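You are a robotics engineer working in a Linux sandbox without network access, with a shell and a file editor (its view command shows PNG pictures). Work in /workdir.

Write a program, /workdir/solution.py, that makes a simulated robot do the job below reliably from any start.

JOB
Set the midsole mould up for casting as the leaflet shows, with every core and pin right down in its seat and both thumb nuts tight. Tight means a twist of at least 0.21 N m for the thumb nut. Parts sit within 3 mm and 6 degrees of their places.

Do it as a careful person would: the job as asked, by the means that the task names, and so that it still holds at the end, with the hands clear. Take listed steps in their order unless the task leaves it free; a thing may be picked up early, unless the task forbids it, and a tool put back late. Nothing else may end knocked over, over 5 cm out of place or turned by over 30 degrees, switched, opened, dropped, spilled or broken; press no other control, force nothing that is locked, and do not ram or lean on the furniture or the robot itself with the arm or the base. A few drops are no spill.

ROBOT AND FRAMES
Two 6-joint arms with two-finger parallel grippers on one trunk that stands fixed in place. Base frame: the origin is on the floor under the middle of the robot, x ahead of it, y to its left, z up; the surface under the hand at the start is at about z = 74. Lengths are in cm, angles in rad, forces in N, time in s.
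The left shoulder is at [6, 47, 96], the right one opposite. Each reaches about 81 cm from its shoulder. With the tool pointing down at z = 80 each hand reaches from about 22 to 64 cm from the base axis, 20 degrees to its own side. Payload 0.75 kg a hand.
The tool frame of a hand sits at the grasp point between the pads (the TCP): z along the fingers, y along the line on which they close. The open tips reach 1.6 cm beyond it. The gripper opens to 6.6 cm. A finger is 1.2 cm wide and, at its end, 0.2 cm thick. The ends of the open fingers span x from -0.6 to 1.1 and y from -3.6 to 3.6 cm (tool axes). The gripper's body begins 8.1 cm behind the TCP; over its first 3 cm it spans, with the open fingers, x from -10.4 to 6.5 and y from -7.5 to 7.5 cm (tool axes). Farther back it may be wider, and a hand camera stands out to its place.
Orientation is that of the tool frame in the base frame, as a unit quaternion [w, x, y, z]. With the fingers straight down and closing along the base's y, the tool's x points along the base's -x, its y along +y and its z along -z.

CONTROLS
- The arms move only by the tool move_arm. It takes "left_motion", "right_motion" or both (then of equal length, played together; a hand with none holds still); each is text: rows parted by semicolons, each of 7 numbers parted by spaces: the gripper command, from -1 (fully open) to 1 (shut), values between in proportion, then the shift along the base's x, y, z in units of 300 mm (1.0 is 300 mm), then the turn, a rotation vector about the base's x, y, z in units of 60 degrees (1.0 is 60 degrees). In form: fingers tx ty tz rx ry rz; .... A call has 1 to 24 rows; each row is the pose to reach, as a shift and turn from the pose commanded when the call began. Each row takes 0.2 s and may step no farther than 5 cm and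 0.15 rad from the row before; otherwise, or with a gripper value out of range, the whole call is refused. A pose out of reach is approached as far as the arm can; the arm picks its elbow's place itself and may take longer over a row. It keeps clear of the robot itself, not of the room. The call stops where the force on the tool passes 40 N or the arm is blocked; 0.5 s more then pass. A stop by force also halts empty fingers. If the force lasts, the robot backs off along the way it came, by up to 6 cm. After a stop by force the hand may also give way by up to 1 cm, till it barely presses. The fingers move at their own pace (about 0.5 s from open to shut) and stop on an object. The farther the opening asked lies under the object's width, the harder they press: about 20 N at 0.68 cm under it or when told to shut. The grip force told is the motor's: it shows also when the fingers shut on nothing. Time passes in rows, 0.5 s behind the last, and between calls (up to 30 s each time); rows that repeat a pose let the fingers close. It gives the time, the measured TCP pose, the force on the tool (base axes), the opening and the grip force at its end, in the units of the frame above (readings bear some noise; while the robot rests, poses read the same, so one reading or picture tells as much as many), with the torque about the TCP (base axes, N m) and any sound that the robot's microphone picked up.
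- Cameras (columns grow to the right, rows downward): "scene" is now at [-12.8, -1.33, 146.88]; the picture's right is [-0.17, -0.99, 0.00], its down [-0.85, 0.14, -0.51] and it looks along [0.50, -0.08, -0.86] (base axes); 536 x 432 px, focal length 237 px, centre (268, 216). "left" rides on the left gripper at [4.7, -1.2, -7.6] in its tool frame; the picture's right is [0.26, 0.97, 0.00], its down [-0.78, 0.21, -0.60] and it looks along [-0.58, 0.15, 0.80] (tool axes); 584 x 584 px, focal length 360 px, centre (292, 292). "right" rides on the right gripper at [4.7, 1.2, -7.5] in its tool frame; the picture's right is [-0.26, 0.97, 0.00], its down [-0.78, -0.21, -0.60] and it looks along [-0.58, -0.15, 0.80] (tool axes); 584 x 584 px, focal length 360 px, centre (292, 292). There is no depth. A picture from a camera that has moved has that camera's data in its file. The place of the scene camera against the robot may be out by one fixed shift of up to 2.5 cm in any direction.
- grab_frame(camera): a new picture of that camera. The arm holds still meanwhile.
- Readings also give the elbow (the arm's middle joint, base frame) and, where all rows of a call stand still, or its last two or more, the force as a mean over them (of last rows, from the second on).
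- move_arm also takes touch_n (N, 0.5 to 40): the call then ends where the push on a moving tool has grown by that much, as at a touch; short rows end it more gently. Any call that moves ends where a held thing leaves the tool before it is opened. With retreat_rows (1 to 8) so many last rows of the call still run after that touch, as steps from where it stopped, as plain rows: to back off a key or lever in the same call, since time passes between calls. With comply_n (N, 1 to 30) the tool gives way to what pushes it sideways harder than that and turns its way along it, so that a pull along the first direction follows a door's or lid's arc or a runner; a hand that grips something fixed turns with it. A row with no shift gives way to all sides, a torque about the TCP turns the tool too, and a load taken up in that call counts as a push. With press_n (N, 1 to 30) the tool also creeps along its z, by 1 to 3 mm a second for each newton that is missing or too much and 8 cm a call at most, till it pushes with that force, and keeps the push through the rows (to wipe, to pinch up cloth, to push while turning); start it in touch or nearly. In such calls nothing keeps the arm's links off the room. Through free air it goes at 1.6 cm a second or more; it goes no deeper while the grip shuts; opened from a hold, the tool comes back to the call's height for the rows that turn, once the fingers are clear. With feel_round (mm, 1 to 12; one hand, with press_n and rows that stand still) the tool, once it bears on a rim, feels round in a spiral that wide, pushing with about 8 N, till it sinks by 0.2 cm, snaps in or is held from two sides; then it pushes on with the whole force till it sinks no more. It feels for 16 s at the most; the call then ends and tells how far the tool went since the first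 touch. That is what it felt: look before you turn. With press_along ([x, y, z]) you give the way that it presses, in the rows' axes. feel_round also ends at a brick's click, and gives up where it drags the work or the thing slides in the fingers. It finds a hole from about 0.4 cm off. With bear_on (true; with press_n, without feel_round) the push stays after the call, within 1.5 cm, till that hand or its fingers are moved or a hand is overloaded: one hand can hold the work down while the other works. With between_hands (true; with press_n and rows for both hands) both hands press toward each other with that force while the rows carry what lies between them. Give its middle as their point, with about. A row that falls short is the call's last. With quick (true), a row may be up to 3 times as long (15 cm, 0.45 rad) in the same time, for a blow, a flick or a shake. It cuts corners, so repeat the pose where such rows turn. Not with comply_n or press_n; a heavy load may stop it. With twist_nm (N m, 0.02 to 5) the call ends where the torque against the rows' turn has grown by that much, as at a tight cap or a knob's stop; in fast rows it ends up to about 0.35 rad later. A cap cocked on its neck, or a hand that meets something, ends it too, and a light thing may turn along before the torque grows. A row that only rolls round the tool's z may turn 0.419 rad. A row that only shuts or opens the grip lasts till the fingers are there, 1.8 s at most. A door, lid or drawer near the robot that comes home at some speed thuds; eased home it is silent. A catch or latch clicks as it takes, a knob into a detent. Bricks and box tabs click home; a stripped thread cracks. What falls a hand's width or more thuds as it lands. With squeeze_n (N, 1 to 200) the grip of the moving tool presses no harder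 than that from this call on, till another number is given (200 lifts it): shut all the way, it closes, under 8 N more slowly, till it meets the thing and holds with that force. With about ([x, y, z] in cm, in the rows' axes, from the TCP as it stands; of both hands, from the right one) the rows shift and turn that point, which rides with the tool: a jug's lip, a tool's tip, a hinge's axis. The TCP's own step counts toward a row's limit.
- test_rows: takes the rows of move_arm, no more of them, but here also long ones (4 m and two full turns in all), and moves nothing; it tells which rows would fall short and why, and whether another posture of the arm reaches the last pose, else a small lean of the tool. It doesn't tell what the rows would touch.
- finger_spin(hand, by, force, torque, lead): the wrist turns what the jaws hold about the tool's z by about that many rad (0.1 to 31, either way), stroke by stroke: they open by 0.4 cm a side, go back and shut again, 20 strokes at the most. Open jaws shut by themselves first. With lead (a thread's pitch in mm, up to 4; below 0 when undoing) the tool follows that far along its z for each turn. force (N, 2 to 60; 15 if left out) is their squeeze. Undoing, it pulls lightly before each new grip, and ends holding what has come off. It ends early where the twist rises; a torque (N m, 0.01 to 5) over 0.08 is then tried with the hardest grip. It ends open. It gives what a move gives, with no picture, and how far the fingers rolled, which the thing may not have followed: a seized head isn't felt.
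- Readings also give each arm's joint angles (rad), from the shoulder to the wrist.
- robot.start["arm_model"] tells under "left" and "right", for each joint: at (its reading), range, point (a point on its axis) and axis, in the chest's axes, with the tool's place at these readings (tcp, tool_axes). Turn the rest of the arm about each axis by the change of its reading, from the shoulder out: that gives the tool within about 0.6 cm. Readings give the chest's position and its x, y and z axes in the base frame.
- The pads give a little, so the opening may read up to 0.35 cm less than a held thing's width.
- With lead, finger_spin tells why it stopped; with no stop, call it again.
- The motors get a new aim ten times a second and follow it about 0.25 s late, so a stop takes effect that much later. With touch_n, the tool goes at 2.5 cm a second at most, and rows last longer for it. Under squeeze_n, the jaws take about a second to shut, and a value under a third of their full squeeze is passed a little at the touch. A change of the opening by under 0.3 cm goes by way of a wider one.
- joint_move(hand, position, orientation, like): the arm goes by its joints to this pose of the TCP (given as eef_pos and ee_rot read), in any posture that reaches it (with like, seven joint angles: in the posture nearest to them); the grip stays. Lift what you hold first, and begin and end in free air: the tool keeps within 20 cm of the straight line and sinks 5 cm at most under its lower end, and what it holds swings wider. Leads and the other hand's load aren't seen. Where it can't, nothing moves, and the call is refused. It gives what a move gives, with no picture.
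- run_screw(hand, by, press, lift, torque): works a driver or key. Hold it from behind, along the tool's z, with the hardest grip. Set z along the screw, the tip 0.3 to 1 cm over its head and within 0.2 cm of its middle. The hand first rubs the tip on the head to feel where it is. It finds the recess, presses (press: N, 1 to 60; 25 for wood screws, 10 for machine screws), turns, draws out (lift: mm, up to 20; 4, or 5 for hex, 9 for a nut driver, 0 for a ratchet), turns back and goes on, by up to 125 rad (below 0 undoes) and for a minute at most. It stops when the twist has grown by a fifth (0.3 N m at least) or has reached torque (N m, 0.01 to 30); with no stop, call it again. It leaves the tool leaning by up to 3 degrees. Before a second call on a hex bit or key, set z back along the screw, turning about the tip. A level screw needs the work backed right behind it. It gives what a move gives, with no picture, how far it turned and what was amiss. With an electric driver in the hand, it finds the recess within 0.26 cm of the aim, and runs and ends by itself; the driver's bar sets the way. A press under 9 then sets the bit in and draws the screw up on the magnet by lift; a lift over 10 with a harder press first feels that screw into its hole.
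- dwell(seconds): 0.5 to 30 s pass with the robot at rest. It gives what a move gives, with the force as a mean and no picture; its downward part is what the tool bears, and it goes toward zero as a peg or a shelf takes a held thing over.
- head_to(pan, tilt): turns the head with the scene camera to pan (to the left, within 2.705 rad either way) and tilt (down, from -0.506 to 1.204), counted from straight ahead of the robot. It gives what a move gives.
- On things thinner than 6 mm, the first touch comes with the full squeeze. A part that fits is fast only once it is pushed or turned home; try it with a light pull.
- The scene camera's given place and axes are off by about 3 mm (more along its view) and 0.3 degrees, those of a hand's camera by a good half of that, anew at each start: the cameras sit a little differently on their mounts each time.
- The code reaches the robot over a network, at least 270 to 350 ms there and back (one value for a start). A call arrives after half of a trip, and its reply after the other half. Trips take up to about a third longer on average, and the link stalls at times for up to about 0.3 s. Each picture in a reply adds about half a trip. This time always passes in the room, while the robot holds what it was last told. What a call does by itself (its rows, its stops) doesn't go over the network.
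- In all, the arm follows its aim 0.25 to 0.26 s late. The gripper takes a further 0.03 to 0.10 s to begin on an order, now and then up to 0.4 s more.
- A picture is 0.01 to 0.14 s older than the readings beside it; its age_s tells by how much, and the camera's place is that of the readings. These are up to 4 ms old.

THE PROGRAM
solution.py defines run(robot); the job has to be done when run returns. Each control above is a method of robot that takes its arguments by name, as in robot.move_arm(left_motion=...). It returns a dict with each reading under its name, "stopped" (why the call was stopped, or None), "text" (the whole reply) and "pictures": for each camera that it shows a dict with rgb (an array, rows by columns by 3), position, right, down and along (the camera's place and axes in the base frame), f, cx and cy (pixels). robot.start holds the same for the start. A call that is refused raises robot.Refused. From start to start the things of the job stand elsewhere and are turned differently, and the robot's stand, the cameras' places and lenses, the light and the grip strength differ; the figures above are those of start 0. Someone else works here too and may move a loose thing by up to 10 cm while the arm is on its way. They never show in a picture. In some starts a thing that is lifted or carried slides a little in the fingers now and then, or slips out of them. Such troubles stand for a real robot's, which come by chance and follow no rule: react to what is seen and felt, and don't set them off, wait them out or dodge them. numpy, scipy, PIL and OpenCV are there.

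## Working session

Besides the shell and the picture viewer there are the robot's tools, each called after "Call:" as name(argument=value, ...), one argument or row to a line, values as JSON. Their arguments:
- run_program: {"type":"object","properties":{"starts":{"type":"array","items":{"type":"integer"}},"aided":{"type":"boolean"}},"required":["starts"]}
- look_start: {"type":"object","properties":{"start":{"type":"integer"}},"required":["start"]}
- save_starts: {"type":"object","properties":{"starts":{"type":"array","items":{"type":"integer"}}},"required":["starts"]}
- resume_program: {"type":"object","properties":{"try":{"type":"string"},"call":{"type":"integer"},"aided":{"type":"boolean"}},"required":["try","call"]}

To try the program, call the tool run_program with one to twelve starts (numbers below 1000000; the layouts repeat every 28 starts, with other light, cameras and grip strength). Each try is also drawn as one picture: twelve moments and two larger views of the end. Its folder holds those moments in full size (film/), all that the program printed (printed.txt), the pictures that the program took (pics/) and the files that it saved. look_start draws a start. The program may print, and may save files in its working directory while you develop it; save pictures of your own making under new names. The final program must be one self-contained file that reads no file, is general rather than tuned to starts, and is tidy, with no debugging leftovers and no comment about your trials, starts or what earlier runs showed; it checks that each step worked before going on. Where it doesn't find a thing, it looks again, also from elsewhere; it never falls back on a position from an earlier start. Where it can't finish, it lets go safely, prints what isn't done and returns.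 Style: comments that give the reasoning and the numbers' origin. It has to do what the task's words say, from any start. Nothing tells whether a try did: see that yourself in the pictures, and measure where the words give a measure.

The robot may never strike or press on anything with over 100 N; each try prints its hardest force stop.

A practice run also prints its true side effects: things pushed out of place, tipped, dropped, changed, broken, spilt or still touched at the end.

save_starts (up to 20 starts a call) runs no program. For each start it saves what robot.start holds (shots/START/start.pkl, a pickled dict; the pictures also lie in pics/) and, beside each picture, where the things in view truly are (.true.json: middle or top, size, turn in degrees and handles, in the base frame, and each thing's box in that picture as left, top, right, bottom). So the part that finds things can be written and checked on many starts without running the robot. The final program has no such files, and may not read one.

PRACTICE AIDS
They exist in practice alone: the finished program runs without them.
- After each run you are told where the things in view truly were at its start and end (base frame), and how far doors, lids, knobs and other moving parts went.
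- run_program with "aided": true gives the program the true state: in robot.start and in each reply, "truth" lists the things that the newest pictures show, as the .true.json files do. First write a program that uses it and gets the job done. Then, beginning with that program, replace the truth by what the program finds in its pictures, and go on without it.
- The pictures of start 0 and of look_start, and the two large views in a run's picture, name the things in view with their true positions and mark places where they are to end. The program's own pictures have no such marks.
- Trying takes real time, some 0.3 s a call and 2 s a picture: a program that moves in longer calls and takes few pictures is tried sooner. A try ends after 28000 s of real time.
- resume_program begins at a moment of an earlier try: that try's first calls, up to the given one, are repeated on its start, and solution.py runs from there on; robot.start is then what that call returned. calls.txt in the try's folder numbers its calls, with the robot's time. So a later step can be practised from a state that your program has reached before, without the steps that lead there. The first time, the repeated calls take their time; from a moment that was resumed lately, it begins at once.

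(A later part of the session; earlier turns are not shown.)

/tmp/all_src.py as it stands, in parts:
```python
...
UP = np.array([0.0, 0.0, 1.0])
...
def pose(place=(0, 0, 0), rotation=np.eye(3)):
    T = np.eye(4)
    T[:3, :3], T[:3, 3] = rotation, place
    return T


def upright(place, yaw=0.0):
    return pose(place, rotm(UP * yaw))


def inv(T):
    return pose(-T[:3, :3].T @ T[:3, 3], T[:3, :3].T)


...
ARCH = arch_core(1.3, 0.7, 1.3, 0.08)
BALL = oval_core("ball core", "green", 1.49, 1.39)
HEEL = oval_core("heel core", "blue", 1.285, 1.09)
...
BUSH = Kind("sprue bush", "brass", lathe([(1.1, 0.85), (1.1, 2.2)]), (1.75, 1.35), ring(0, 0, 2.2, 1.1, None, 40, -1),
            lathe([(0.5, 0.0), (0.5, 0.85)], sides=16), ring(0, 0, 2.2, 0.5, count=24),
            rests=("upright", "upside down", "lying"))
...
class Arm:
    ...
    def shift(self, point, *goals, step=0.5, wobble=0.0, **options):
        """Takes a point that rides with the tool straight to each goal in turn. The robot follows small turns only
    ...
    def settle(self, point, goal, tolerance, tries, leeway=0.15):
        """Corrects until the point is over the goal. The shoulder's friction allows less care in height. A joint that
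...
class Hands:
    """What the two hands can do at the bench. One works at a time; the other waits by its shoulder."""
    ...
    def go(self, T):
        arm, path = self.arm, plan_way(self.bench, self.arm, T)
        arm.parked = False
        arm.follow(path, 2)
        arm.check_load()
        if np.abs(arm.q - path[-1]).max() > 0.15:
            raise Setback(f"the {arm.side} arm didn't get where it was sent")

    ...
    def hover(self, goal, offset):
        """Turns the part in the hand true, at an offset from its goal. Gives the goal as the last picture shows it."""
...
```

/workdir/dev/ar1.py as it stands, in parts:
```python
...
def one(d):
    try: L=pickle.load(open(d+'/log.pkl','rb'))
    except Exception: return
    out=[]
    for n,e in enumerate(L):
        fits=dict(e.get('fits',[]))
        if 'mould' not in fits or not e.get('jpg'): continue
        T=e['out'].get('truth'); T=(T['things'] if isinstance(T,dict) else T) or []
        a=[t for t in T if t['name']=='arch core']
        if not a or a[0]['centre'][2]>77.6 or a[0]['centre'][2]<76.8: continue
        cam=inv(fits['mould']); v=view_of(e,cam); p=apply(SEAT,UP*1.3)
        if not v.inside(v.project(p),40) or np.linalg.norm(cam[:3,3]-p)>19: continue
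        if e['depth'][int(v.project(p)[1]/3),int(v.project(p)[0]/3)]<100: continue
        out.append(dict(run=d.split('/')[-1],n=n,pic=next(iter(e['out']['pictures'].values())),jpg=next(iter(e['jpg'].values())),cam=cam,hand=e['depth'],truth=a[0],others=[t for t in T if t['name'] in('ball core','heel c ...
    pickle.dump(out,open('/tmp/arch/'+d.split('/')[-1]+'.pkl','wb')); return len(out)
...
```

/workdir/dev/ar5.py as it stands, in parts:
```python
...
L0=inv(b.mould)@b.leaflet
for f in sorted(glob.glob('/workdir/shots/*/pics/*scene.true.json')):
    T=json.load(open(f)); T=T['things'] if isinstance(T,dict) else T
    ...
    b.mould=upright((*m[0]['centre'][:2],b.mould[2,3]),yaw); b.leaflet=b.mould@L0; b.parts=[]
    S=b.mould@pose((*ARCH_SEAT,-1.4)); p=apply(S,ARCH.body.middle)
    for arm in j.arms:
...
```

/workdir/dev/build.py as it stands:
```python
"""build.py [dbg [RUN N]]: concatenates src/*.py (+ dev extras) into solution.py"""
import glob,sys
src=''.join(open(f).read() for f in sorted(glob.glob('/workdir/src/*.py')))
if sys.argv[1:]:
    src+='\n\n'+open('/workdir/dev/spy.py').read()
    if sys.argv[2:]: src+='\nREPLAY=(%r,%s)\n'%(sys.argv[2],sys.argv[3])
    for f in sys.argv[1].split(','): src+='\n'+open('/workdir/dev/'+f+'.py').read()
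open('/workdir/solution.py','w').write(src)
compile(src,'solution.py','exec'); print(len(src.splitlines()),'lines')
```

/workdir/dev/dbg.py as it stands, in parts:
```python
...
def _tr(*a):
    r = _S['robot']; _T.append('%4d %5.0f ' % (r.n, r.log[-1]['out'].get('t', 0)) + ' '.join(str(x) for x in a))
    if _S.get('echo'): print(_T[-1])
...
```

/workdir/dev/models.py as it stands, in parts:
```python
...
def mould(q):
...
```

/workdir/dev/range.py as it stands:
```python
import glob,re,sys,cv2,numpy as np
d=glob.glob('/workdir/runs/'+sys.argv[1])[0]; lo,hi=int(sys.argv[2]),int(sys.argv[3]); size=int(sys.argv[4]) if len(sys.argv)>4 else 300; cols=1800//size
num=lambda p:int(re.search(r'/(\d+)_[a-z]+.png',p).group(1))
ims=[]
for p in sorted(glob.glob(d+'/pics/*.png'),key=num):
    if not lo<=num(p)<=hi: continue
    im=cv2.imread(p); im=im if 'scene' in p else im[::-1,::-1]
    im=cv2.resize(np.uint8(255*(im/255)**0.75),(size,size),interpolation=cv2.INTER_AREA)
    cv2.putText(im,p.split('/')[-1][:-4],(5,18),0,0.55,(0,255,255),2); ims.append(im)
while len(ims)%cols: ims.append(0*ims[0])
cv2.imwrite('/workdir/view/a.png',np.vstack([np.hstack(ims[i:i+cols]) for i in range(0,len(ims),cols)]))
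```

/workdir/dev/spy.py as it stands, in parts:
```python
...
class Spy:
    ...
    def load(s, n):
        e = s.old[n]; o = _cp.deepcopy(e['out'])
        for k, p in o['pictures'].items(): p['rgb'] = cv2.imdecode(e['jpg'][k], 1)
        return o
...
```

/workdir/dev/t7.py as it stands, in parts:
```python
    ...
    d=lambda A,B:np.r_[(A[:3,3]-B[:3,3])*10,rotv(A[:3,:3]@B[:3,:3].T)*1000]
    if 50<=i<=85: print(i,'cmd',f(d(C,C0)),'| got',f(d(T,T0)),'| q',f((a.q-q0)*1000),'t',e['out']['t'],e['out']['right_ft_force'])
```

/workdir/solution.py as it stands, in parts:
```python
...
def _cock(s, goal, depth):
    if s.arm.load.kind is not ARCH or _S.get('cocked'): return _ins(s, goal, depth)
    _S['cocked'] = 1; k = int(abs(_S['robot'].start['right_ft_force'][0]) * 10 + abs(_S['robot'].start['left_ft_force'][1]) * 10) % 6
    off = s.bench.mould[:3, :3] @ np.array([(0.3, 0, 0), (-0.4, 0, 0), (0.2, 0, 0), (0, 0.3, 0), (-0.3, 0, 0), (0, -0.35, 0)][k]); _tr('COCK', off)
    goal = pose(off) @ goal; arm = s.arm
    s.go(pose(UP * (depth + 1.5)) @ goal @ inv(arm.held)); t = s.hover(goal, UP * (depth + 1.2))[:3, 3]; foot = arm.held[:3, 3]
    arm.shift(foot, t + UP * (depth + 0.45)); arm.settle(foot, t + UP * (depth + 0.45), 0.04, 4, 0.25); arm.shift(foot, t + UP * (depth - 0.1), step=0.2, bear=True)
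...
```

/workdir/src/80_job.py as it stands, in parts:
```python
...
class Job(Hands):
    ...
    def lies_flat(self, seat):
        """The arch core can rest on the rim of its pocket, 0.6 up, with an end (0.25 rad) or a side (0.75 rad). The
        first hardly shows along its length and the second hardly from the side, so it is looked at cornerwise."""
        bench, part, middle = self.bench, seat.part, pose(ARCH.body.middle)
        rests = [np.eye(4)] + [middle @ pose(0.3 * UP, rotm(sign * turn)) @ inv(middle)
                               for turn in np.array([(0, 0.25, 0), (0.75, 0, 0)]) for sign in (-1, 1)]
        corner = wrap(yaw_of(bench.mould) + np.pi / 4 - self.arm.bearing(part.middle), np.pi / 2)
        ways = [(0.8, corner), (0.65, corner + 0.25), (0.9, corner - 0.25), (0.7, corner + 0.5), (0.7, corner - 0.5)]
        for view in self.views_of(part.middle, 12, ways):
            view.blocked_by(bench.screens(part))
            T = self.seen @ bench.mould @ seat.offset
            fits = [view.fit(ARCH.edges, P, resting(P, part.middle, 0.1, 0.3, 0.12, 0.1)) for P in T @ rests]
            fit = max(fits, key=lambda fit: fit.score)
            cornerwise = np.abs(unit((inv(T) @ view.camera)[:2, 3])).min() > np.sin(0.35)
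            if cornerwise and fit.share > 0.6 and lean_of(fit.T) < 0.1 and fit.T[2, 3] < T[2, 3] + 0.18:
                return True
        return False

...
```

```bash
cd /workdir; ls shots | head -3; ls shots/0 shots/0/*; python3 -c "
import json,glob
f=sorted(glob.glob('/workdir/shots/0/**/*scene*.true.json',recursive=True))[0]
print(f); print(open(f).read()[:900])"
```

```text
0
1
10
shots/0/start.pkl

shots/0:
pics
start.pkl

shots/0/pics:
000_left.json
000_left.png
000_left.true.json
000_right.json
000_right.png
000_right.true.json
000_scene.json
000_scene.png
000_scene.true.json
/workdir/shots/0/pics/000_scene.true.json
{"time_s": 0.0, "things": [{"name": "core pin", "centre": [46.8, -28.4, 76.0], "size": [1.3, 1.3, 3.4], "yaw": -90.0, "tilt": 0, "foot_top_z": [74.2, 77.7]}, {"name": "core pin", "centre": [46.8, -32.2, 76.0], "size": [1.3, 1.3, 3.4], "yaw": -90.0, "tilt": 0, "foot_top_z": [74.2, 77.7]}, {"name": "core pin", "centre": [51.2, -32.2, 76.0], "size": [1.3, 1.3, 3.4], "yaw": -90.0, "tilt": 0, "foot_top_z": [74.2, 77.7]}, {"name": "core pin", "centre": [46.8, -36.0, 76.0], "size": [1.3, 1.3, 3.4], "yaw": -90.0, "tilt": 0, "foot_top_z": [74.2, 77.7]}, {"name": "core pin", "centre": [51.2, -36.0, 76.0], "size": [1.3, 1.3, 3.4], "yaw": -90.0, "tilt": 0, "foot_top_z": [74.2, 77.7]}, {"name": "sprue bush", "centre": [40.3, -30.7, 75.1], "size": [2.2, 2.2, 2.2], "yaw": -110.0, "tilt": 0, "foot_top_z": [74.0, 76.2], "box": [317, 179, 323, 186]}, {"name": "guide pin", "centre": [51.2, -39.8, 77.0], "s
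```

```bash
cd /workdir; python3 - <<'E'
s=open('dev/ar5.py').read()
a=s.index("for f in sorted"); b=s.index("    S=b.mould@pose")
s=s[:a]+"""for x,y in product((44,48.5,54.5,58.5),(-18,-12.8,-8,0)):
    print(x,y,end=' '); b.mould=upright((x,y,77.8),-np.pi/2); b.leaflet=b.mould@L0; b.parts=[]; b.rack=upright((50,-45,76.4))
"""+s[b:]
open('dev/ar5.py','w').write(s)
E
python3 dev/ar5.py; grep -h "^.*layout" runs/03[0-8]*/trace.txt | grep True | sed 's/.*layout True (array(\(\[[^]]*\]\)), \([^)]*\)).*/\1 \2/' | awk '{print}' | tr -d '[],' | awk '{printf "%.0f %.0f\n",$1/3,$2/3}' | sort | uniq -c
```

```text
[True, False] [ 54.467 -12.776  77.8  ] -1.568884962214187
44 -18 right ['r24', 'r51', 'r12', 'r51', 'r6'] left ['l35', 'r51', 'l49', 'r66', 'r8'] 
44 -12.8 right ['r31', 'r42', 'r16', 'r56', 'r1'] left ['l31', 'l31', 'l46', 'l31', 'l60'] 
44 -8 right ['r34', 'r45', 'r20', 'r60', 'r5'] left ['l27', 'l27', 'l42', 'l13', 'l56'] 
44 0 right ['r24', 'r36', 'r12', 'r53', 'r10'] left ['l23', 'l20', 'l52', 'l9', 'l66'] 
48.5 -18 right ['r37', 'r48', 'r9', 'r48', 'r5'] left ['r37', 'r48', 'l46', 'r63', 'r5'] 
48.5 -12.8 right ['r28', 'r38', 'r13', 'r53', 'r2'] left ['l43', 'r38', 'l43', 'r53', 'l57'] 
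48.5 -8 right ['r31', 'r42', 'r17', 'r59', 'r2'] left ['l26', 'l26', 'l55', 'l12', 'l55'] 
48.5 0 right ['r36', 'r50', 'r9', 'r64', 'r7'] left ['l34', 'l17', 'l48', 'l5', 'l63'] 
54.5 -18 right ['r34', 'r45', 'r20', 'r59', 'r2'] left ['r34', 'r31', 'r20', 'r45', 'r2'] 
54.5 -12.8 right ['r37', 'r35', 'r24', 'r52', 'r9'] left ['r24', 'r35', 'l40', 'r52', 'r5'] 
54.5 -8 right ['r27', 'r38', 'r12', 'r55', 'r12'] left ['l37', 'r38', 'l52', 'r55', 'l51'] 
54.5 0 right ['r32', 'r46', 'r19', 'r46', 'r5'] left ['l30', 'l16', 'l46', 'l16', 'l45'] 
58.5 -18 right ['r31', 'r43', 'r18', 'r60', 'r3'] left ['r31', 'r28', 'r3', 'r46', 'r12'] 
58.5 -12.8 right ['r35', 'r47', 'r21', 'r64', 'r7'] left ['r21', 'r33', 'r7', 'r50', 'r8'] 
58.5 -8 right ['r24', 'r39', 'r24', 'r53', 'r10'] left ['r24', 'r39', 'l50', 'r53', 'r10'] 
58.5 0 right ['r31', 'r46', 'r31', 'r46', 'r17'] left ['l30', 'l15', 'l44', 'l15', 'l44'] 
      3 14 -2
      3 15 -2
      4 16 -2
      5 16 -3
      1 16 -4
     12 17 -2
      4 17 -3
      2 18 -3
      1 19 -4
      4 20 -2
      5 20 -3
```

```bash
cd /workdir; cat > dev/cock.py <<'E'
_ins = Hands.insert
def _cock(s, goal, depth):
    kind = s.arm.load.kind
    if kind not in (ARCH, BALL, HEEL, BUSH) or _S.get('cocked' + kind.name): return _ins(s, goal, depth)
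    _S['cocked' + kind.name] = 1; k = int(abs(_S['robot'].start['right_ft_force'][0]) * 10 + abs(_S['robot'].start['left_ft_force'][1]) * 10)
    k = (k + (ARCH, BALL, HEEL, BUSH).index(kind)) % 6
    off = s.bench.mould[:3, :3] @ np.array([(0.3, 0, 0), (-0.4, 0, 0), (0.2, 0, 0), (0, 0.3, 0), (-0.3, 0, 0), (0, -0.35, 0)][k]) * (1 if kind is ARCH else 1.25); _tr('COCK', kind.name, off)
    goal = pose(off) @ goal; arm = s.arm
    s.go(pose(UP * (depth + 1.5)) @ goal @ inv(arm.held)); t = s.hover(goal, UP * (depth + 1.2))[:3, 3]; foot = arm.held[:3, 3]
    arm.shift(foot, t + UP * (depth + 0.45)); arm.settle(foot, t + UP * (depth + 0.45), 0.04, 4, 0.25); arm.shift(foot, t + UP * (depth - 0.1), step=0.2, bear=True)
Hands.insert = _cock
E
cat > dev/cores.py <<'E'
_steps = leaflet_steps
def leaflet_steps(): return _steps()[:3]
E
cat dev/spy.py; python3 dev/build.py dbg,cores,cock
```

```text
# ---- development only
import pickle as _pk, glob as _gl, copy as _cp, traceback as _tb
np.set_printoptions(precision=3, suppress=True, linewidth=200)
def _strip(o):
    o = dict(o); o['pictures'] = {k: {a: b for a, b in p.items() if a != 'rgb'} for k, p in o.get('pictures', {}).items()}
    return o
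class _Refused(Exception): pass
class EndOfLog(BaseException): pass
class Spy:
    """Logs every call. With replay=(run prefix, n), the first n calls are answered from that run's log."""
    def __init__(s, robot, replay=None):
        s.robot, s.log, s.n, s.old, s.upto = robot, [], 0, [], 0
        s.Refused = robot.Refused if robot else _Refused
        if replay:
            folder = sorted(_gl.glob('/workdir/runs/' + replay[0] + '*'))[0]
            s.old = _pk.load(open(folder + '/log.pkl', 'rb')); s.upto = len(s.old) - 1 if replay[1] is None else replay[1]
            s.folder = folder
            s.start = s.load(0); s.log.append(s.old[0])
        else:
            s.start = robot.start; s.keep('start', {}, s.start)
    def load(s, n):
        e = s.old[n]; o = _cp.deepcopy(e['out'])
        for k, p in o['pictures'].items(): p['rgb'] = cv2.imdecode(e['jpg'][k], 1)
        return o
    def keep(s, name, kw, out):
        s.log.append(dict(name=name, kw=kw, out=_strip(out), jpg={k: cv2.imencode('.webp', p['rgb'], [cv2.IMWRITE_WEBP_QUALITY, 101])[1] if 0 else cv2.imencode('.png', p['rgb'], [cv2.IMWRITE_PNG_COMPRESSION, 1])[1] for k, p in out.get('pictures', {}).items()}))
    def __getattr__(s, name):
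        def call(**kw):
            if s.n < s.upto:
                s.n += 1
                assert s.old[s.n]['name'] == name, (s.n, s.old[s.n]['name'], name)
                s.log.append(s.old[s.n]); return s.load(s.n)
            if s.robot is None: raise EndOfLog()
            out = getattr(s.robot, name)(**kw); s.n += 1; s.keep(name, kw, out)
            return out
        return call
    def things(s, name):
        for e in s.log[::-1]:
            T = e['out'].get('truth'); T = T['things'] if isinstance(T, dict) else T
            got = [t for t in T or [] if t['name'] == name]
            if got: return got
        return []
    def dump(s): _pk.dump(s.log, open('log.pkl', 'wb'))
def spied(job, replay=None):
    def run(robot):
        spy = Spy(robot, replay)
        try: job(spy)
        except Exception: _tb.print_exc(file=__import__('sys').stdout)
        finally: spy.dump()
    return run
2677 lines
```

Call:
run_program(
  starts=[517,523,515,512,309,33,502,521],
  aided=true,
)

```text
start 517: the simulator could not run this start; take another

start 523: the simulator could not run this start; take another

start 515: the simulator could not run this start; take another

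start 512: the simulator could not run this start; take another

start 309: the simulator could not run this start; take another

start 33: the simulator could not run this start; take another

start 502: the program ran to its end; ended at 500 s after 200 calls; force stops 0; side effects: none; picture: runs/039_start502/film.png
truly, at the start (base frame, cm): core pin middle [51.8, -33.4, 76.0], turned -90.0 degrees; core pin middle [56.2, -33.4, 76.0], turned -90.0 degrees; core pin middle [51.8, -37.2, 76.0], turned -90.0 degrees; core pin middle [56.2, -37.2, 76.0], turned -90.0 degrees; core pin middle [51.8, -41.0, 76.0], turned -90.0 degrees; core pin middle [56.2, -41.0, 76.0], turned -90.0 degrees; sprue bush middle [31.3, -40.9, 75.1], turned 51.0 degrees; guide pin middle [56.2, -44.8, 77.0], turned -90.0 degrees; guide pin middle [51.8, -48.6, 77.0], turned -90.0 degrees; guide pin middle [56.2, -48.6, 77.0], turned -90.0 degrees; heel core middle [39.4, -29.8, 75.1], turned 3.0 degrees; ball core middle [42.8, -21.6, 75.1], turned 71.0 degrees; arch core middle [37.0, -42.6, 74.6], turned -63.0 degrees; cover plate middle [39.4, -4.2, 75.6], turned -93.0 degrees; thumb nut middle [53.1, 16.4, 74.7], turned -160.0 degrees; thumb nut middle [56.8, 24.3, 74.7], turned 74.0 degrees
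truly, at the end (base frame, cm): core pin middle [51.8, -33.4, 76.0], turned -90.0 degrees; core pin middle [56.2, -33.4, 76.0], turned -90.0 degrees; core pin middle [51.8, -37.2, 76.0], turned -90.0 degrees; core pin middle [56.2, -37.2, 76.0], turned -90.0 degrees; core pin middle [51.8, -41.0, 76.0], turned -90.0 degrees; core pin middle [56.2, -41.0, 76.0], turned -90.0 degrees; sprue bush middle [31.3, -40.9, 75.1], turned 51.0 degrees; guide pin middle [56.2, -44.8, 77.0], turned -90.0 degrees; guide pin middle [51.8, -48.6, 77.0], turned -90.0 degrees; guide pin middle [56.2, -48.6, 77.0], turned -90.0 degrees; heel core middle [53.5, -6.7, 77.5], turned 90.0 degrees; ball core middle [53.5, -14.9, 77.5], turned 88.0 degrees; cover plate middle [39.4, -4.2, 75.6], turned -93.0 degrees; thumb nut middle [53.1, 16.4, 74.7], turned -160.0 degrees; thumb nut middle [56.8, 24.3, 74.7], turned 74.0 degrees; right outsole middle [57.5, 61.5, 75.5], turned -93.0 degrees
the heel core is turned in its seat
the way leads out of reach
calls 200 cpu 315 setbacks 2

start 521: the simulator could not run this start; take another
```

```bash
cd /workdir; df -h . /tmp | cat; free -m; ls -d runs/039*; grep -E "COCK|flat|SETBACK|height|TAKE" runs/039_start502/trace.txt; ps aux --sort=-%cpu | head -5
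```

```text
Filesystem      Size  Used Avail Use% Mounted on
/dev/vda        252G   17G   66G  20% /
/dev/vda        252G   17G   66G  20% /
               total        used        free      shared  buff/cache   available
Mem:            3984         350        3677          13         162        3634
Swap:              0           0           0
runs/039_start309
runs/039_start33
runs/039_start502
runs/039_start512
runs/039_start515
runs/039_start517
runs/039_start521
runs/039_start523
  14     0 TAKE arch core right cost 1.4 tilt0.26 az-1.12 st0.4 | tilt0.26 az1.56 st0.2 tip [0.1 0.  0.9] 
  23     0 COCK arch core [-0.002 -0.2    0.   ]
  41     0    height arch core -0.9 0.92/42 yaw 179.9 TRUE [53.3, -10.6, 77.0] y90 t0
  43     0    flat True TRUE [53.3, -10.6, 77.0] y90 t0 ['n43 az125 0.82 lean0.03 h-0.07']
  53     0 TAKE ball core right cost 0.5 tilt0.17 az1.24 st0.1 | tilt0.17 az1.56 st0.1 tip [0.1 0.  1. ] 
  62     0 COCK ball core [ 0.375 -0.003  0.   ]
  80     0    height ball core 0.2 0.95/62 yaw 180.0 TRUE [53.5, -14.9, 77.5] y88 t0
  97     0 TAKE heel core right cost 1.5 tilt0.35 az1.63 st0.4 | tilt0.35 az-0.01 st0.2 tip [0.  0.2 1. ] 
 106     0 COCK heel core [0.003 0.375 0.   ]
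 121     0    height heel core None 0.43/26 yaw -0.2 TRUE [53.5, -6.7, 77.9] y-90 t27
 123     0    height heel core None 0.21/13 yaw -0.2 TRUE [53.5, -6.7, 77.9] y-90 t27
 125     0    height heel core None 0.30/18 yaw -0.2 TRUE [53.5, -6.7, 77.9] y-90 t27
 127     0    height heel core 1.3 0.63/36 yaw -3.6 TRUE [53.5, -6.7, 77.9] y-90 t27
 135     0 SETBACK in confirm : the heel core is turned in its seat
 137   347 TAKE heel core right cost 0.8 tilt0.44 az1.28 st0.1 | tilt0.44 az1.56 st0.3 tip [0.2 0.  1. ] 
 146     0 SETBACK in follow : the way leads out of reach
 165     0 TAKE heel core right cost 1.4 tilt0.44 az2.89 st0.6 | tilt0.44 az1.56 st0.3 tip [0.2 0.  1. ] 
 190     0    height heel core 0.8 0.84/50 yaw 178.8 TRUE [53.5, -6.7, 77.5] y90 t0
USER       PID %CPU %MEM    VSZ   RSS TTY      STAT START   TIME COMMAND
root        51  1.0  0.0      0     0 ?        S    Dec22  11:36 [kswapd0]
root         1  0.5  0.3  69856 15556 ?        S<Ll Dec22   6:08 /process_api --firecracker-init --addr 0.0.0.0:2024 --max-ws-buffer-size 32768 --block-local-connections --log-vsock-port 5002 --control-vsock-port 5001 --listen-vsock-port 2024 --tcp-readiness-only --auth-required
root     21560  0.1  0.0      0     0 ?        I    13:33   0:01 [kdamond.0]
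```

```bash
cd /workdir; for d in runs/039*; do echo "$d: $(ls $d | tr '\n' ' ') pics $(ls $d/pics 2>/dev/null | wc -l) $(du -sh $d | cut -f1)"; done; ls -la --time-style=full-iso runs/039_start517 runs/039_start502; sed -n '/COCK heel/,/TAKE/p' runs/039_start502/trace.txt; python3 dev/range.py 039_start502 135 175 450
```

```text
runs/039_start309: pics printed.txt solution.py  pics 78 16M
runs/039_start33: pics printed.txt solution.py  pics 74 18M
runs/039_start502: calls.txt film film.png log.pkl pics printed.txt solution.py trace.txt  pics 128 63M
runs/039_start512: pics printed.txt solution.py  pics 70 16M
runs/039_start515: pics printed.txt solution.py  pics 62 12M
runs/039_start517: pics printed.txt solution.py  pics 64 17M
runs/039_start521: pics printed.txt solution.py  pics 46 12M
runs/039_start523: pics printed.txt solution.py  pics 64 16M
runs/039_start502:
total 34268
drwxr-xr-x   4 agent agent     4096 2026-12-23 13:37:46.475589511 +0000 .
drwxr-xr-x 164 agent agent     4096 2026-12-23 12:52:15.259712167 +0000 ..
-rw-r--r--   1 agent agent     4168 1970-01-01 00:00:00.000000000 +0000 calls.txt
drwxr-xr-x   2 agent agent     4096 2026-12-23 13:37:46.455589512 +0000 film
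-rw-r--r--   1 agent agent  1039699 1970-01-01 00:00:00.000000000 +0000 film.png
-rw-r--r--   1 agent agent 33850869 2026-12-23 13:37:22.279590598 +0000 log.pkl
drwxr-xr-x   2 agent agent     4096 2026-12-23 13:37:16.651590851 +0000 pics
-rw-r--r--   1 agent agent       92 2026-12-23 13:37:22.248694317 +0000 printed.txt
-rw-r--r--   1 agent agent   146088 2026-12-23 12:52:14.683898373 +0000 solution.py
-rw-r--r--   1 agent agent    18636 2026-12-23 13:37:22.248694317 +0000 trace.txt

runs/039_start517:
total 164
drwxr-xr-x   4 agent agent   4096 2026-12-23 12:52:16.123712129 +0000 .
drwxr-xr-x 164 agent agent   4096 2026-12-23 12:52:15.259712167 +0000 ..
drwxr-xr-x   2 agent agent   4096 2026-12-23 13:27:17.583617754 +0000 .link
drwxr-xr-x   2 agent agent   4096 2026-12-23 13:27:17.583617754 +0000 pics
-rw-r--r--   1 agent agent     68 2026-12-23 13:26:21.615620268 +0000 printed.txt
-rw-r--r--   1 agent agent 146088 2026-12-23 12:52:15.199694529 +0000 solution.py
 106     0 COCK heel core [0.003 0.375 0.   ]
 109     0    learn r mould 1.00/64 innov [-0.2 -0.4 -0.1] rest [-0.1 -0.3 -0.1]
 109     0    load 0.92/61  vs grip [0.8 0.2 0.6] lean 1.7 yaw -90.4 TRUE [53.5, -6.6, 78.6] y-91 t3
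 111     0    learn r mould 0.95/70 innov [-0.1 -0.1 -0.1] rest [-0.1 -0.1 -0.1]
 111     0    load 0.92/61  vs grip [0.8 0.2 0.7] lean 0.5 yaw -91.0 TRUE [53.4, -6.5, 79.2] y-92 t1
 117   268    settle [ 0.6 -1.2 -0.5] -> [-0.7 -0.2 -1.9] 5 F [ 1.2  2.1 -0.6]
 118   270    push [1.5 0.8 6. ] goal z 76.89 F [-7.1 -7.5  0.6] w 2.44 TRUE [53.7, -6.3, 78.6] y-91 t0
 121     0    learn r mould 0.97/121 innov [-0.3 -0.1  0.1] rest [-0.3 -0.1  0.1]
 121     0    height heel core None 0.43/26 yaw -0.2 TRUE [53.5, -6.7, 77.9] y-90 t27
 121     0  views of [56.1 -5.7 78.6] (13, [(0.9, 0.5), (0.9, -0.5), (0.6, 0.0)])
 123     0    learn r mould 1.00/169 innov [-0.2 -0.4 -0.2] rest [-0.2 -0.3 -0.2]
 123     0    height heel core None 0.21/13 yaw -0.2 TRUE [53.5, -6.7, 77.9] y-90 t27
 125     0    learn r mould 0.89/132 innov [-0.2  0.2 -0. ] rest [-0.2  0.2 -0. ]
 125     0    height heel core None 0.30/18 yaw -0.2 TRUE [53.5, -6.7, 77.9] y-90 t27
 127     0    learn r mould 0.99/155 innov [ 0.1 -0.1  0. ] rest [ 0.1 -0.1  0. ]
 127     0    height heel core 1.3 0.63/36 yaw -3.6 TRUE [53.5, -6.7, 77.9] y-90 t27
 127     0  views of [55.9 -6.1 78.7] (10.5, [(0.8, -1.2), (0.8, -0.4), (0.8, 0.4), (0.8, 1.2)])
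 129     0    learn r mould 0.87/101 innov [-0.1  0.2 -0.1] rest [-0.1  0.2 -0.1]
 129     0    measure heel core False 0.31/19 moved [0. 0. 0.] at [55.9 -6.1 76.5] yaw -94.0+-5.7 TRUE [53.5, -6.7, 77.9] y-90 t27
 131     0    learn r mould 1.00/102 innov [-0.3 -0.2  0.2] rest [-0.3 -0.2  0.2]
 131     0    measure heel core False 0.49/29 moved [0. 0. 0.] at [55.9 -6.1 76.5] yaw -94.0+-5.7 TRUE [53.5, -6.7, 77.9] y-90 t27
 133     0    learn r mould 1.00/135 innov [ 0.  -0.1  0. ] rest [ 0.  -0.1  0. ]
 133     0    measure heel core True 0.61/37 moved [ 0.   2.3 -0. ] at [55.9 -5.9 76.5] yaw -96.8+-5.7 TRUE [53.5, -6.7, 77.9] y-90 t27
 133     0    oval -106.6 dist 10.8 slant 0.80 az 55 TRUE [53.5, -6.7, 77.9] y-90 t27
 135     0    learn r mould 0.99/125 innov [-0.2 -0.1 -0.1] rest [-0.2 -0.1 -0.1]
 135     0    measure heel core False 0.47/29 moved [0. 0. 0.] at [55.9 -5.9 76.5] yaw -96.8+-5.7 TRUE [53.5, -6.7, 77.9] y-90 t27
 135     0 SETBACK in confirm : the heel core is turned in its seat
 135     0  recover
 137   347 TAKE heel core right cost 0.8 tilt0.44 az1.28 st0.1 | tilt0.44 az1.56 st0.3 tip [0.2 0.  1. ] 
```

```bash
cd /workdir; for d in runs/039*; do echo "== $d"; cat $d/printed.txt; ls -l --time-style=full-iso $d/pics/*.png | awk '{print $7,$9}' | sed 's#runs/.*/##' | sed -n '1p;4p;$p'; done; ps aux | grep -c python; ps aux --sort=-rss | head -5 | cut -c1-200; free -m
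```

```text
== runs/039_start309
the arch core isn't down in its seat
the ball core isn't down in its seat
00:00:00.000000000 000_left.png
00:00:00.000000000 005_scene.png
00:00:00.000000000 139_right.png
== runs/039_start33
the arch core isn't down in its seat
00:00:00.000000000 000_left.png
00:00:00.000000000 005_scene.png
00:00:00.000000000 136_right.png
== runs/039_start502
the heel core is turned in its seat
the way leads out of reach
calls 200 cpu 315 setbacks 2
00:00:00.000000000 000_left.png
00:00:00.000000000 005_scene.png
00:00:00.000000000 238_right.png
== runs/039_start512
the arch core isn't down in its seat
00:00:00.000000000 000_left.png
00:00:00.000000000 005_scene.png
00:00:00.000000000 126_right.png
== runs/039_start515
the ball core isn't down in its seat
00:00:00.000000000 000_left.png
00:00:00.000000000 005_scene.png
00:00:00.000000000 108_right.png
== runs/039_start517
the arch core isn't down in its seat
the arch core lies on its side
00:00:00.000000000 000_left.png
00:00:00.000000000 005_scene.png
00:00:00.000000000 125_right.png
== runs/039_start521
the arch core isn't down in its seat
00:00:00.000000000 000_left.png
00:00:00.000000000 005_scene.png
00:00:00.000000000 073_right.png
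== runs/039_start523
the arch core isn't down in its seat
the arch core can't be gripped where it lies
the arch core can't be gripped where it lies
the arch core can't be gripped where it lies
00:00:00.000000000 000_left.png
00:00:00.000000000 005_scene.png
00:00:00.000000000 100_right.png
2
USER       PID %CPU %MEM    VSZ   RSS TTY      STAT START   TIME COMMAND
root         1  0.5  0.3  69856 15564 ?        S<Ll Dec22   6:09 /process_api --firecracker-init --addr 0.0.0.0:2024 --max-ws-buffer-size 32768 --block-local-connections --log-vsock-port 5002 --contro
agent    23086  0.0  0.1   7112  4236 ?        R    13:46   0:00 ps aux --sort=-rss
agent      445  0.0  0.0   6044  3568 ?        Ss   Dec22   0:01 bash /dev/fd/3
               total        used        free      shared  buff/cache   available
Mem:            3984         404        3516          13         306        3580
Swap:              0           0           0
```

View /workdir/view/a.png

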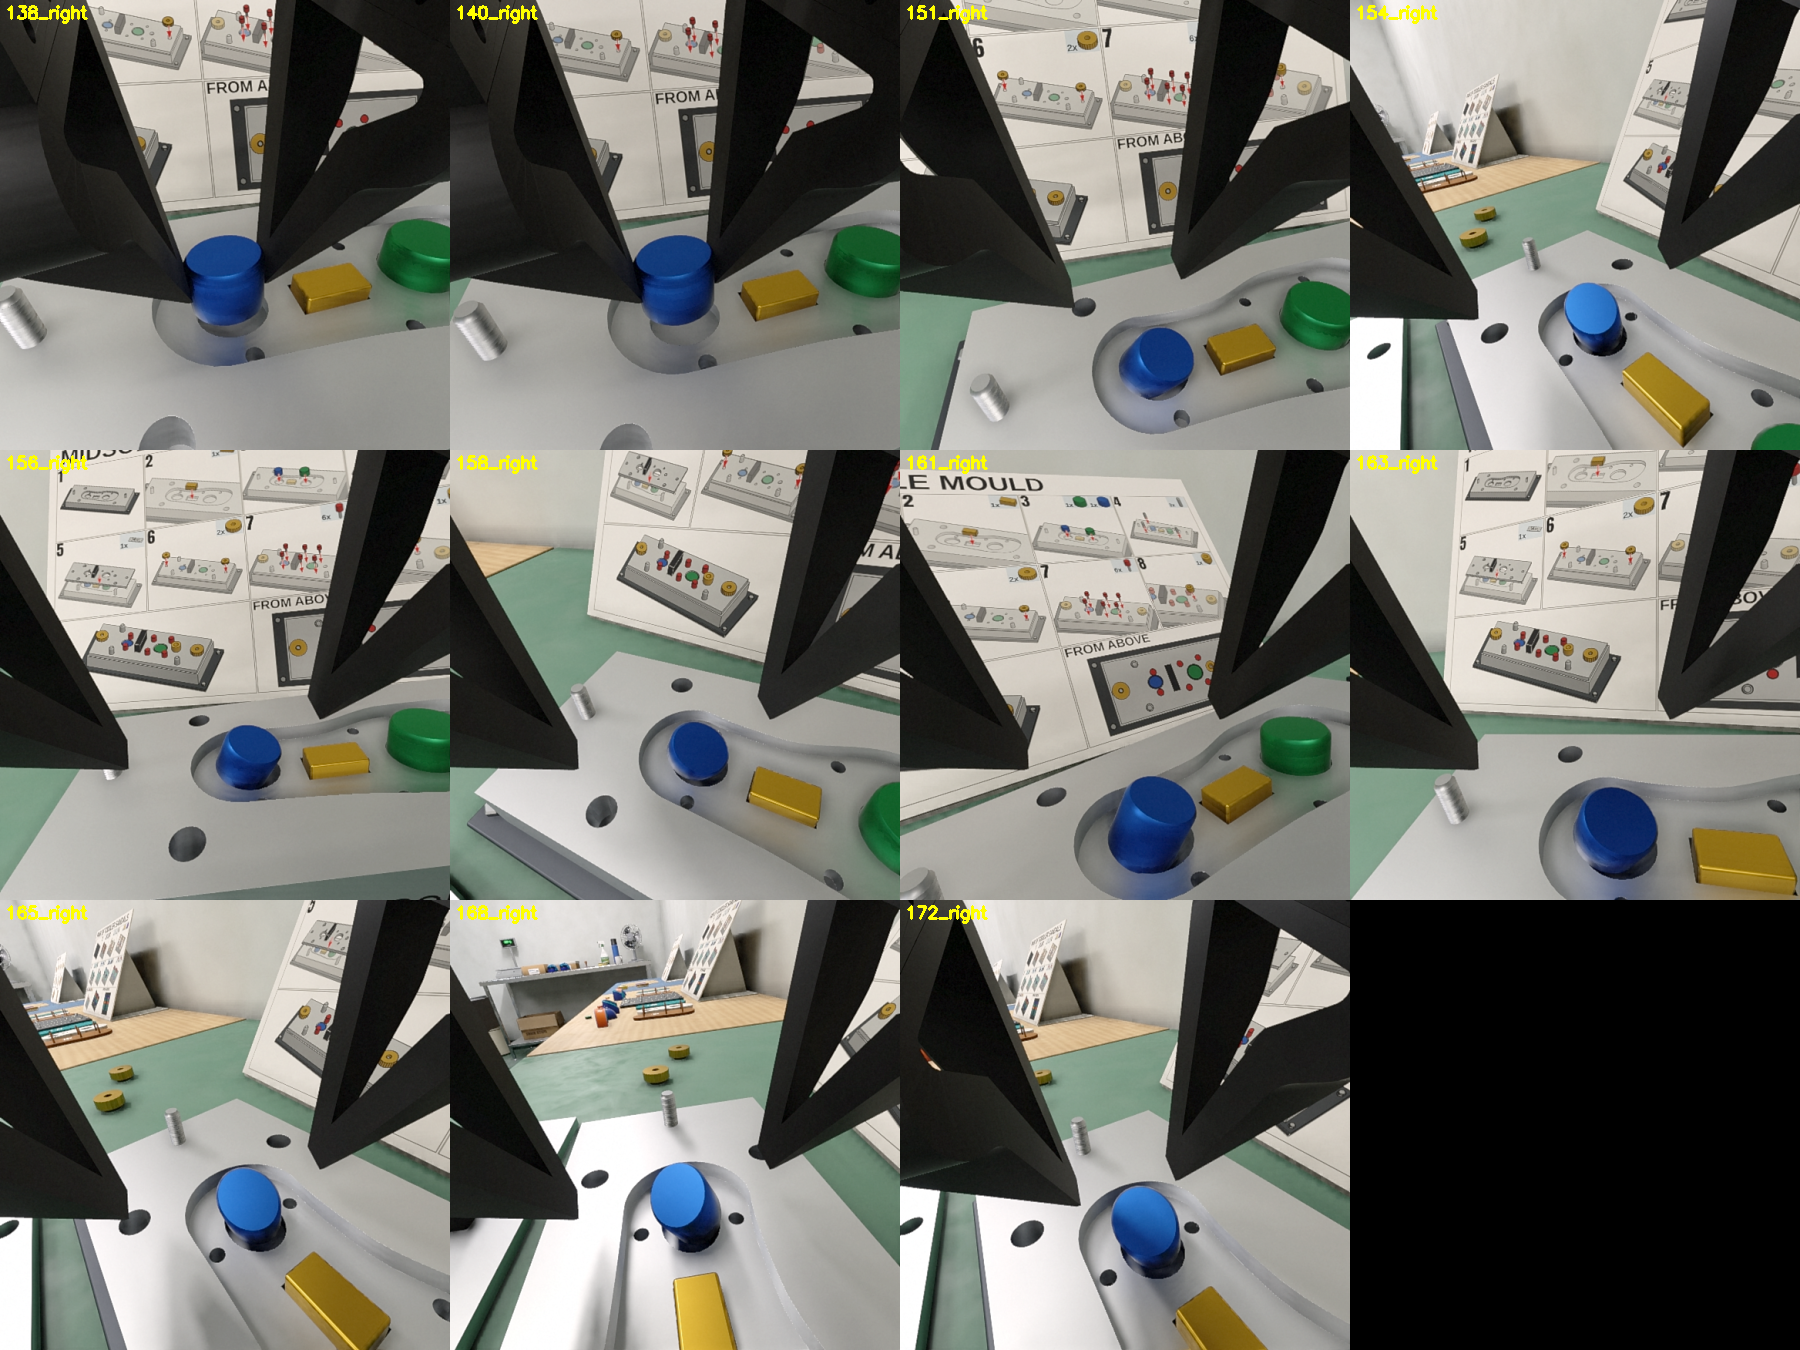

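```bash
cd /workdir; python3 - <<'E'
p='dev/ov1.py'; s=open(p).read()
s=s.replace("        fits=dict(e.get('fits',[]))\n","        if 'right_width' in e['out']: w=min(e['out']['right_width'],e['out']['left_width'])\n        fits=dict(e.get('fits',[]))\n").replace("if min(e['out']['right_width'],e['out']['left_width'])<6: continue","if w<6: continue")
open(p,'w').write(s)
E
time python3 dev/ov1.py
```

```text
130
[[ 0.78   0.851  0.877  0.928  0.982  0.996  1.   ]
 [ 0.002  0.003  0.005  0.015  0.054  0.058  0.062]
 [-0.085 -0.076 -0.061 -0.009  0.042  0.062  0.073]]
seated refused []
cocked ('039_start502', 123, 'heel core', 27) [0.66 0.35 0.48]
cocked ('039_start502', 127, 'heel core', 27) [0.73 0.29 0.29]
cocked ('039_start502', 129, 'heel core', 27) [0.54 0.37 0.41]
cocked ('039_start502', 133, 'heel core', 27) [0.63 0.09 0.28]
real	0m11.582s
user	0m20.441s
sys	0m1.141s
```

```bash
cd /workdir; sed -i 's/if cornerwise and fit.share > 0.6 and/if cornerwise and fit.share > 0.7 and/' src/80_job.py; python3 dev/build.py && cp solution.py old/final040_candidate.py; python3 dev/build.py dbg,cores,cock
```

```text
2526 lines
2677 lines
```

Call:
run_program(
  starts=[517,523,309,502],
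  aided=true,
)

```text
start 517: the program ran to its end; ended at 642 s after 265 calls; force stops 0; side effects: none; picture: runs/040_start517/film.png
truly, at the start (base frame, cm): core pin middle [46.8, -28.4, 76.0], turned -90.0 degrees; core pin middle [46.8, -32.2, 76.0], turned -90.0 degrees; core pin middle [51.2, -32.2, 76.0], turned -90.0 degrees; core pin middle [46.8, -36.0, 76.0], turned -90.0 degrees; core pin middle [51.2, -36.0, 76.0], turned -90.0 degrees; sprue bush middle [39.3, -23.3, 75.1], turned 38.0 degrees; guide pin middle [51.2, -39.8, 77.0], turned -90.0 degrees; guide pin middle [46.8, -43.6, 77.0], turned -90.0 degrees; guide pin middle [51.2, -43.6, 77.0], turned -90.0 degrees; heel core middle [30.5, -26.7, 75.1], turned 28.0 degrees; ball core middle [41.8, -29.5, 75.1], turned 178.0 degrees; arch core middle [35.5, -35.2, 74.6], turned -91.0 degrees; cover plate middle [33.0, -0.2, 75.6], turned -86.0 degrees; thumb nut middle [53.6, 13.1, 74.7], turned -90.0 degrees; thumb nut middle [54.4, 19.9, 74.7], turned 165.0 degrees; leaflet middle [71.6, -8.4, 87.3], turned -90.0 degrees
truly, at the end (base frame, cm): core pin middle [46.8, -32.2, 76.0], turned -90.0 degrees; core pin middle [51.2, -32.2, 76.0], turned -90.0 degrees; core pin middle [46.8, -36.0, 76.0], turned -90.0 degrees; core pin middle [51.2, -36.0, 76.0], turned -90.0 degrees; sprue bush middle [39.3, -23.3, 75.1], turned 38.0 degrees; guide pin middle [51.2, -39.8, 77.0], turned -90.0 degrees; guide pin middle [46.8, -43.6, 77.0], turned -90.0 degrees; guide pin middle [51.2, -43.6, 77.0], turned -90.0 degrees; heel core middle [48.5, -1.9, 77.5], turned 93.0 degrees; ball core middle [48.5, -10.0, 77.5], turned -90.0 degrees; cover plate middle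 [33.0, -0.2, 75.6], turned -86.0 degrees; thumb nut middle [53.6, 13.1, 74.7], turned -90.0 degrees; thumb nut middle [54.4, 19.9, 74.7], turned 165.0 degrees; right outsole middle [52.5, 66.5, 75.5], turned -93.0 degrees
the arch core isn't down in its seat
the arch core lies on its side
the arch core calls for another grip
the ball core isn't down in its seat
the heel core isn't down in its seat
calls 265 cpu 95 rss MB 277 setbacks 5

start 523: the program ran to its end; ended at 522 s after 231 calls; force stops 0; side effects: none; picture: runs/040_start523/film.png
truly, at the start (base frame, cm): core pin middle [56.8, -28.4, 76.0], turned -90.0 degrees; core pin middle [61.2, -28.4, 76.0], turned -90.0 degrees; core pin middle [56.8, -32.2, 76.0], turned -90.0 degrees; core pin middle [61.2, -32.2, 76.0], turned -90.0 degrees; core pin middle [56.8, -36.0, 76.0], turned -90.0 degrees; core pin middle [61.2, -36.0, 76.0], turned -90.0 degrees; sprue bush middle [49.1, -35.1, 75.1], turned 12.0 degrees; guide pin middle [61.2, -39.8, 77.0], turned -90.0 degrees; guide pin middle [56.8, -43.6, 77.0], turned -90.0 degrees; guide pin middle [61.2, -43.6, 77.0], turned -90.0 degrees; heel core middle [47.8, -29.5, 75.1], turned -105.0 degrees; ball core middle [39.0, -15.0, 75.1], turned -149.0 degrees; arch core middle [42.2, -33.4, 74.6], turned -82.0 degrees; cover plate middle [43.7, 3.8, 75.6], turned -93.0 degrees; thumb nut middle [54.2, 13.8, 74.7], turned -13.0 degrees; thumb nut middle [66.0, 25.8, 74.7], turned -76.0 degrees
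truly, at the end (base frame, cm): core pin middle [56.8, -28.4, 76.0], turned -90.0 degrees; core pin middle [61.2, -28.4, 76.0], turned -90.0 degrees; core pin middle [56.8, -32.2, 76.0], turned -90.0 degrees; core pin middle [61.2, -32.2, 76.0], turned -90.0 degrees; core pin middle [56.8, -36.0, 76.0], turned -90.0 degrees; core pin middle [61.2, -36.0, 76.0], turned -90.0 degrees; sprue bush middle [49.1, -35.1, 75.1], turned 12.0 degrees; guide pin middle [61.2, -39.8, 77.0], turned -90.0 degrees; guide pin middle [56.8, -43.6, 77.0], turned -90.0 degrees; guide pin middle [61.2, -43.6, 77.0], turned -90.0 degrees; heel core middle [58.5, -1.8, 77.5], turned 89.0 degrees; ball core middle [58.5, -9.9, 77.5], turned 93.0 degrees; cover plate middle [43.7, 3.8, 75.6], turned -93.0 degrees; thumb nut middle [54.2, 13.8, 74.7], turned -13.0 degrees; thumb nut middle [66.0, 25.8, 74.7], turned -76.0 degrees
the arch core isn't down in its seat
the ball core isn't where it was
stopped in row 8 (right hand): the held thing left the tool; the commanded pose is now the measured one
the heel core is turned in its seat
calls 231 cpu 78 rss MB 284 setbacks 4

start 309: the program ran to its end; ended at 403 s after 182 calls; force stops 0; side effects: none; picture: runs/040_start309/film.png
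truly, at the start (base frame, cm): core pin middle [46.8, -28.4, 76.0], turned -90.0 degrees; core pin middle [51.2, -28.4, 76.0], turned -90.0 degrees; core pin middle [46.8, -32.2, 76.0], turned -90.0 degrees; core pin middle [51.2, -32.2, 76.0], turned -90.0 degrees; core pin middle [46.8, -36.0, 76.0], turned -90.0 degrees; core pin middle [51.2, -36.0, 76.0], turned -90.0 degrees; sprue bush middle [30.2, -37.0, 75.1], turned 133.0 degrees; guide pin middle [51.2, -39.8, 77.0], turned -90.0 degrees; guide pin middle [46.8, -43.6, 77.0], turned -90.0 degrees; guide pin middle [51.2, -43.6, 77.0], turned -90.0 degrees; heel core middle [30.6, -18.5, 75.1], turned 8.0 degrees; ball core middle [39.2, -26.3, 75.1], turned -87.0 degrees; arch core middle [35.6, -35.2, 74.6], turned -161.0 degrees; cover plate middle [33.2, 5.2, 75.6], turned -88.0 degrees; thumb nut middle [37.5, 27.8, 74.7], turned -121.0 degrees; thumb nut middle [50.8, 23.2, 74.7], turned -115.0 degrees
truly, at the end (base frame, cm): core pin middle [46.8, -32.2, 76.0], turned -90.0 degrees; core pin middle [51.2, -32.2, 76.0], turned -90.0 degrees; core pin middle [46.8, -36.0, 76.0], turned -90.0 degrees; core pin middle [51.2, -36.0, 76.0], turned -90.0 degrees; sprue bush middle [30.2, -37.0, 75.1], turned 133.0 degrees; guide pin middle [51.2, -39.8, 77.0], turned -90.0 degrees; guide pin middle [46.8, -43.6, 77.0], turned -90.0 degrees; guide pin middle [51.2, -43.6, 77.0], turned -90.0 degrees; heel core middle [48.5, -1.8, 77.5], turned -89.0 degrees; ball core middle [48.5, -9.9, 77.5], turned -89.0 degrees; arch core middle [48.2, -5.7, 77.0], turned -90.0 degrees; cover plate middle [33.2, 5.2, 75.6], turned -88.0 degrees; thumb nut middle [37.5, 27.8, 74.7], turned -121.0 degrees;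 thumb nut middle [50.8, 23.2, 74.7], turned -115.0 degrees; right outsole middle [52.5, 66.5, 75.5], turned -93.0 degrees
the arch core isn't down in its seat
the ball core is turned in its seat
calls 182 cpu 62 rss MB 263 setbacks 2

start 502: the program ran to its end; ended at 518 s after 226 calls; force stops 0; side effects: none; picture: runs/040_start502/film.png
truly, at the start (base frame, cm): core pin middle [51.8, -33.4, 76.0], turned -90.0 degrees; core pin middle [56.2, -33.4, 76.0], turned -90.0 degrees; core pin middle [51.8, -37.2, 76.0], turned -90.0 degrees; core pin middle [56.2, -37.2, 76.0], turned -90.0 degrees; core pin middle [51.8, -41.0, 76.0], turned -90.0 degrees; core pin middle [56.2, -41.0, 76.0], turned -90.0 degrees; sprue bush middle [31.3, -40.9, 75.1], turned 51.0 degrees; guide pin middle [56.2, -44.8, 77.0], turned -90.0 degrees; guide pin middle [51.8, -48.6, 77.0], turned -90.0 degrees; guide pin middle [56.2, -48.6, 77.0], turned -90.0 degrees; heel core middle [39.4, -29.8, 75.1], turned 3.0 degrees; ball core middle [42.8, -21.6, 75.1], turned 71.0 degrees; arch core middle [37.0, -42.6, 74.6], turned -63.0 degrees; cover plate middle [39.4, -4.2, 75.6], turned -93.0 degrees; thumb nut middle [53.1, 16.4, 74.7], turned -160.0 degrees; thumb nut middle [56.8, 24.3, 74.7], turned 74.0 degrees
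truly, at the end (base frame, cm): core pin middle [51.8, -33.4, 76.0], turned -90.0 degrees; core pin middle [56.2, -33.4, 76.0], turned -90.0 degrees; core pin middle [51.8, -37.2, 76.0], turned -90.0 degrees; core pin middle [56.2, -37.2, 76.0], turned -90.0 degrees; core pin middle [51.8, -41.0, 76.0], turned -90.0 degrees; core pin middle [56.2, -41.0, 76.0], turned -90.0 degrees; sprue bush middle [31.3, -40.9, 75.1], turned 51.0 degrees; guide pin middle [56.2, -44.8, 77.0], turned -90.0 degrees; guide pin middle [51.8, -48.6, 77.0], turned -90.0 degrees; guide pin middle [56.2, -48.6, 77.0], turned -90.0 degrees; heel core middle [53.6, -6.7, 77.5], turned -89.0 degrees; ball core middle [53.5, -14.9, 77.5], turned 93.0 degrees; cover plate middle [39.4, -4.2, 75.6], turned -93.0 degrees; thumb nut middle [53.1, 16.4, 74.7], turned -160.0 degrees; thumb nut middle [56.8, 24.3, 74.7], turned 74.0 degrees; right outsole middle [57.5, 61.5, 75.5], turned -93.0 degrees
stopped in row 7 (right hand): the held thing left the tool; the commanded pose is now the measured one
stopped in row 8 (right hand): the held thing left the tool; the commanded pose is now the measured one
the ball core is turned in its seat
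the heel core isn't down in its seat
calls 226 cpu 73 rss MB 276 setbacks 4
```

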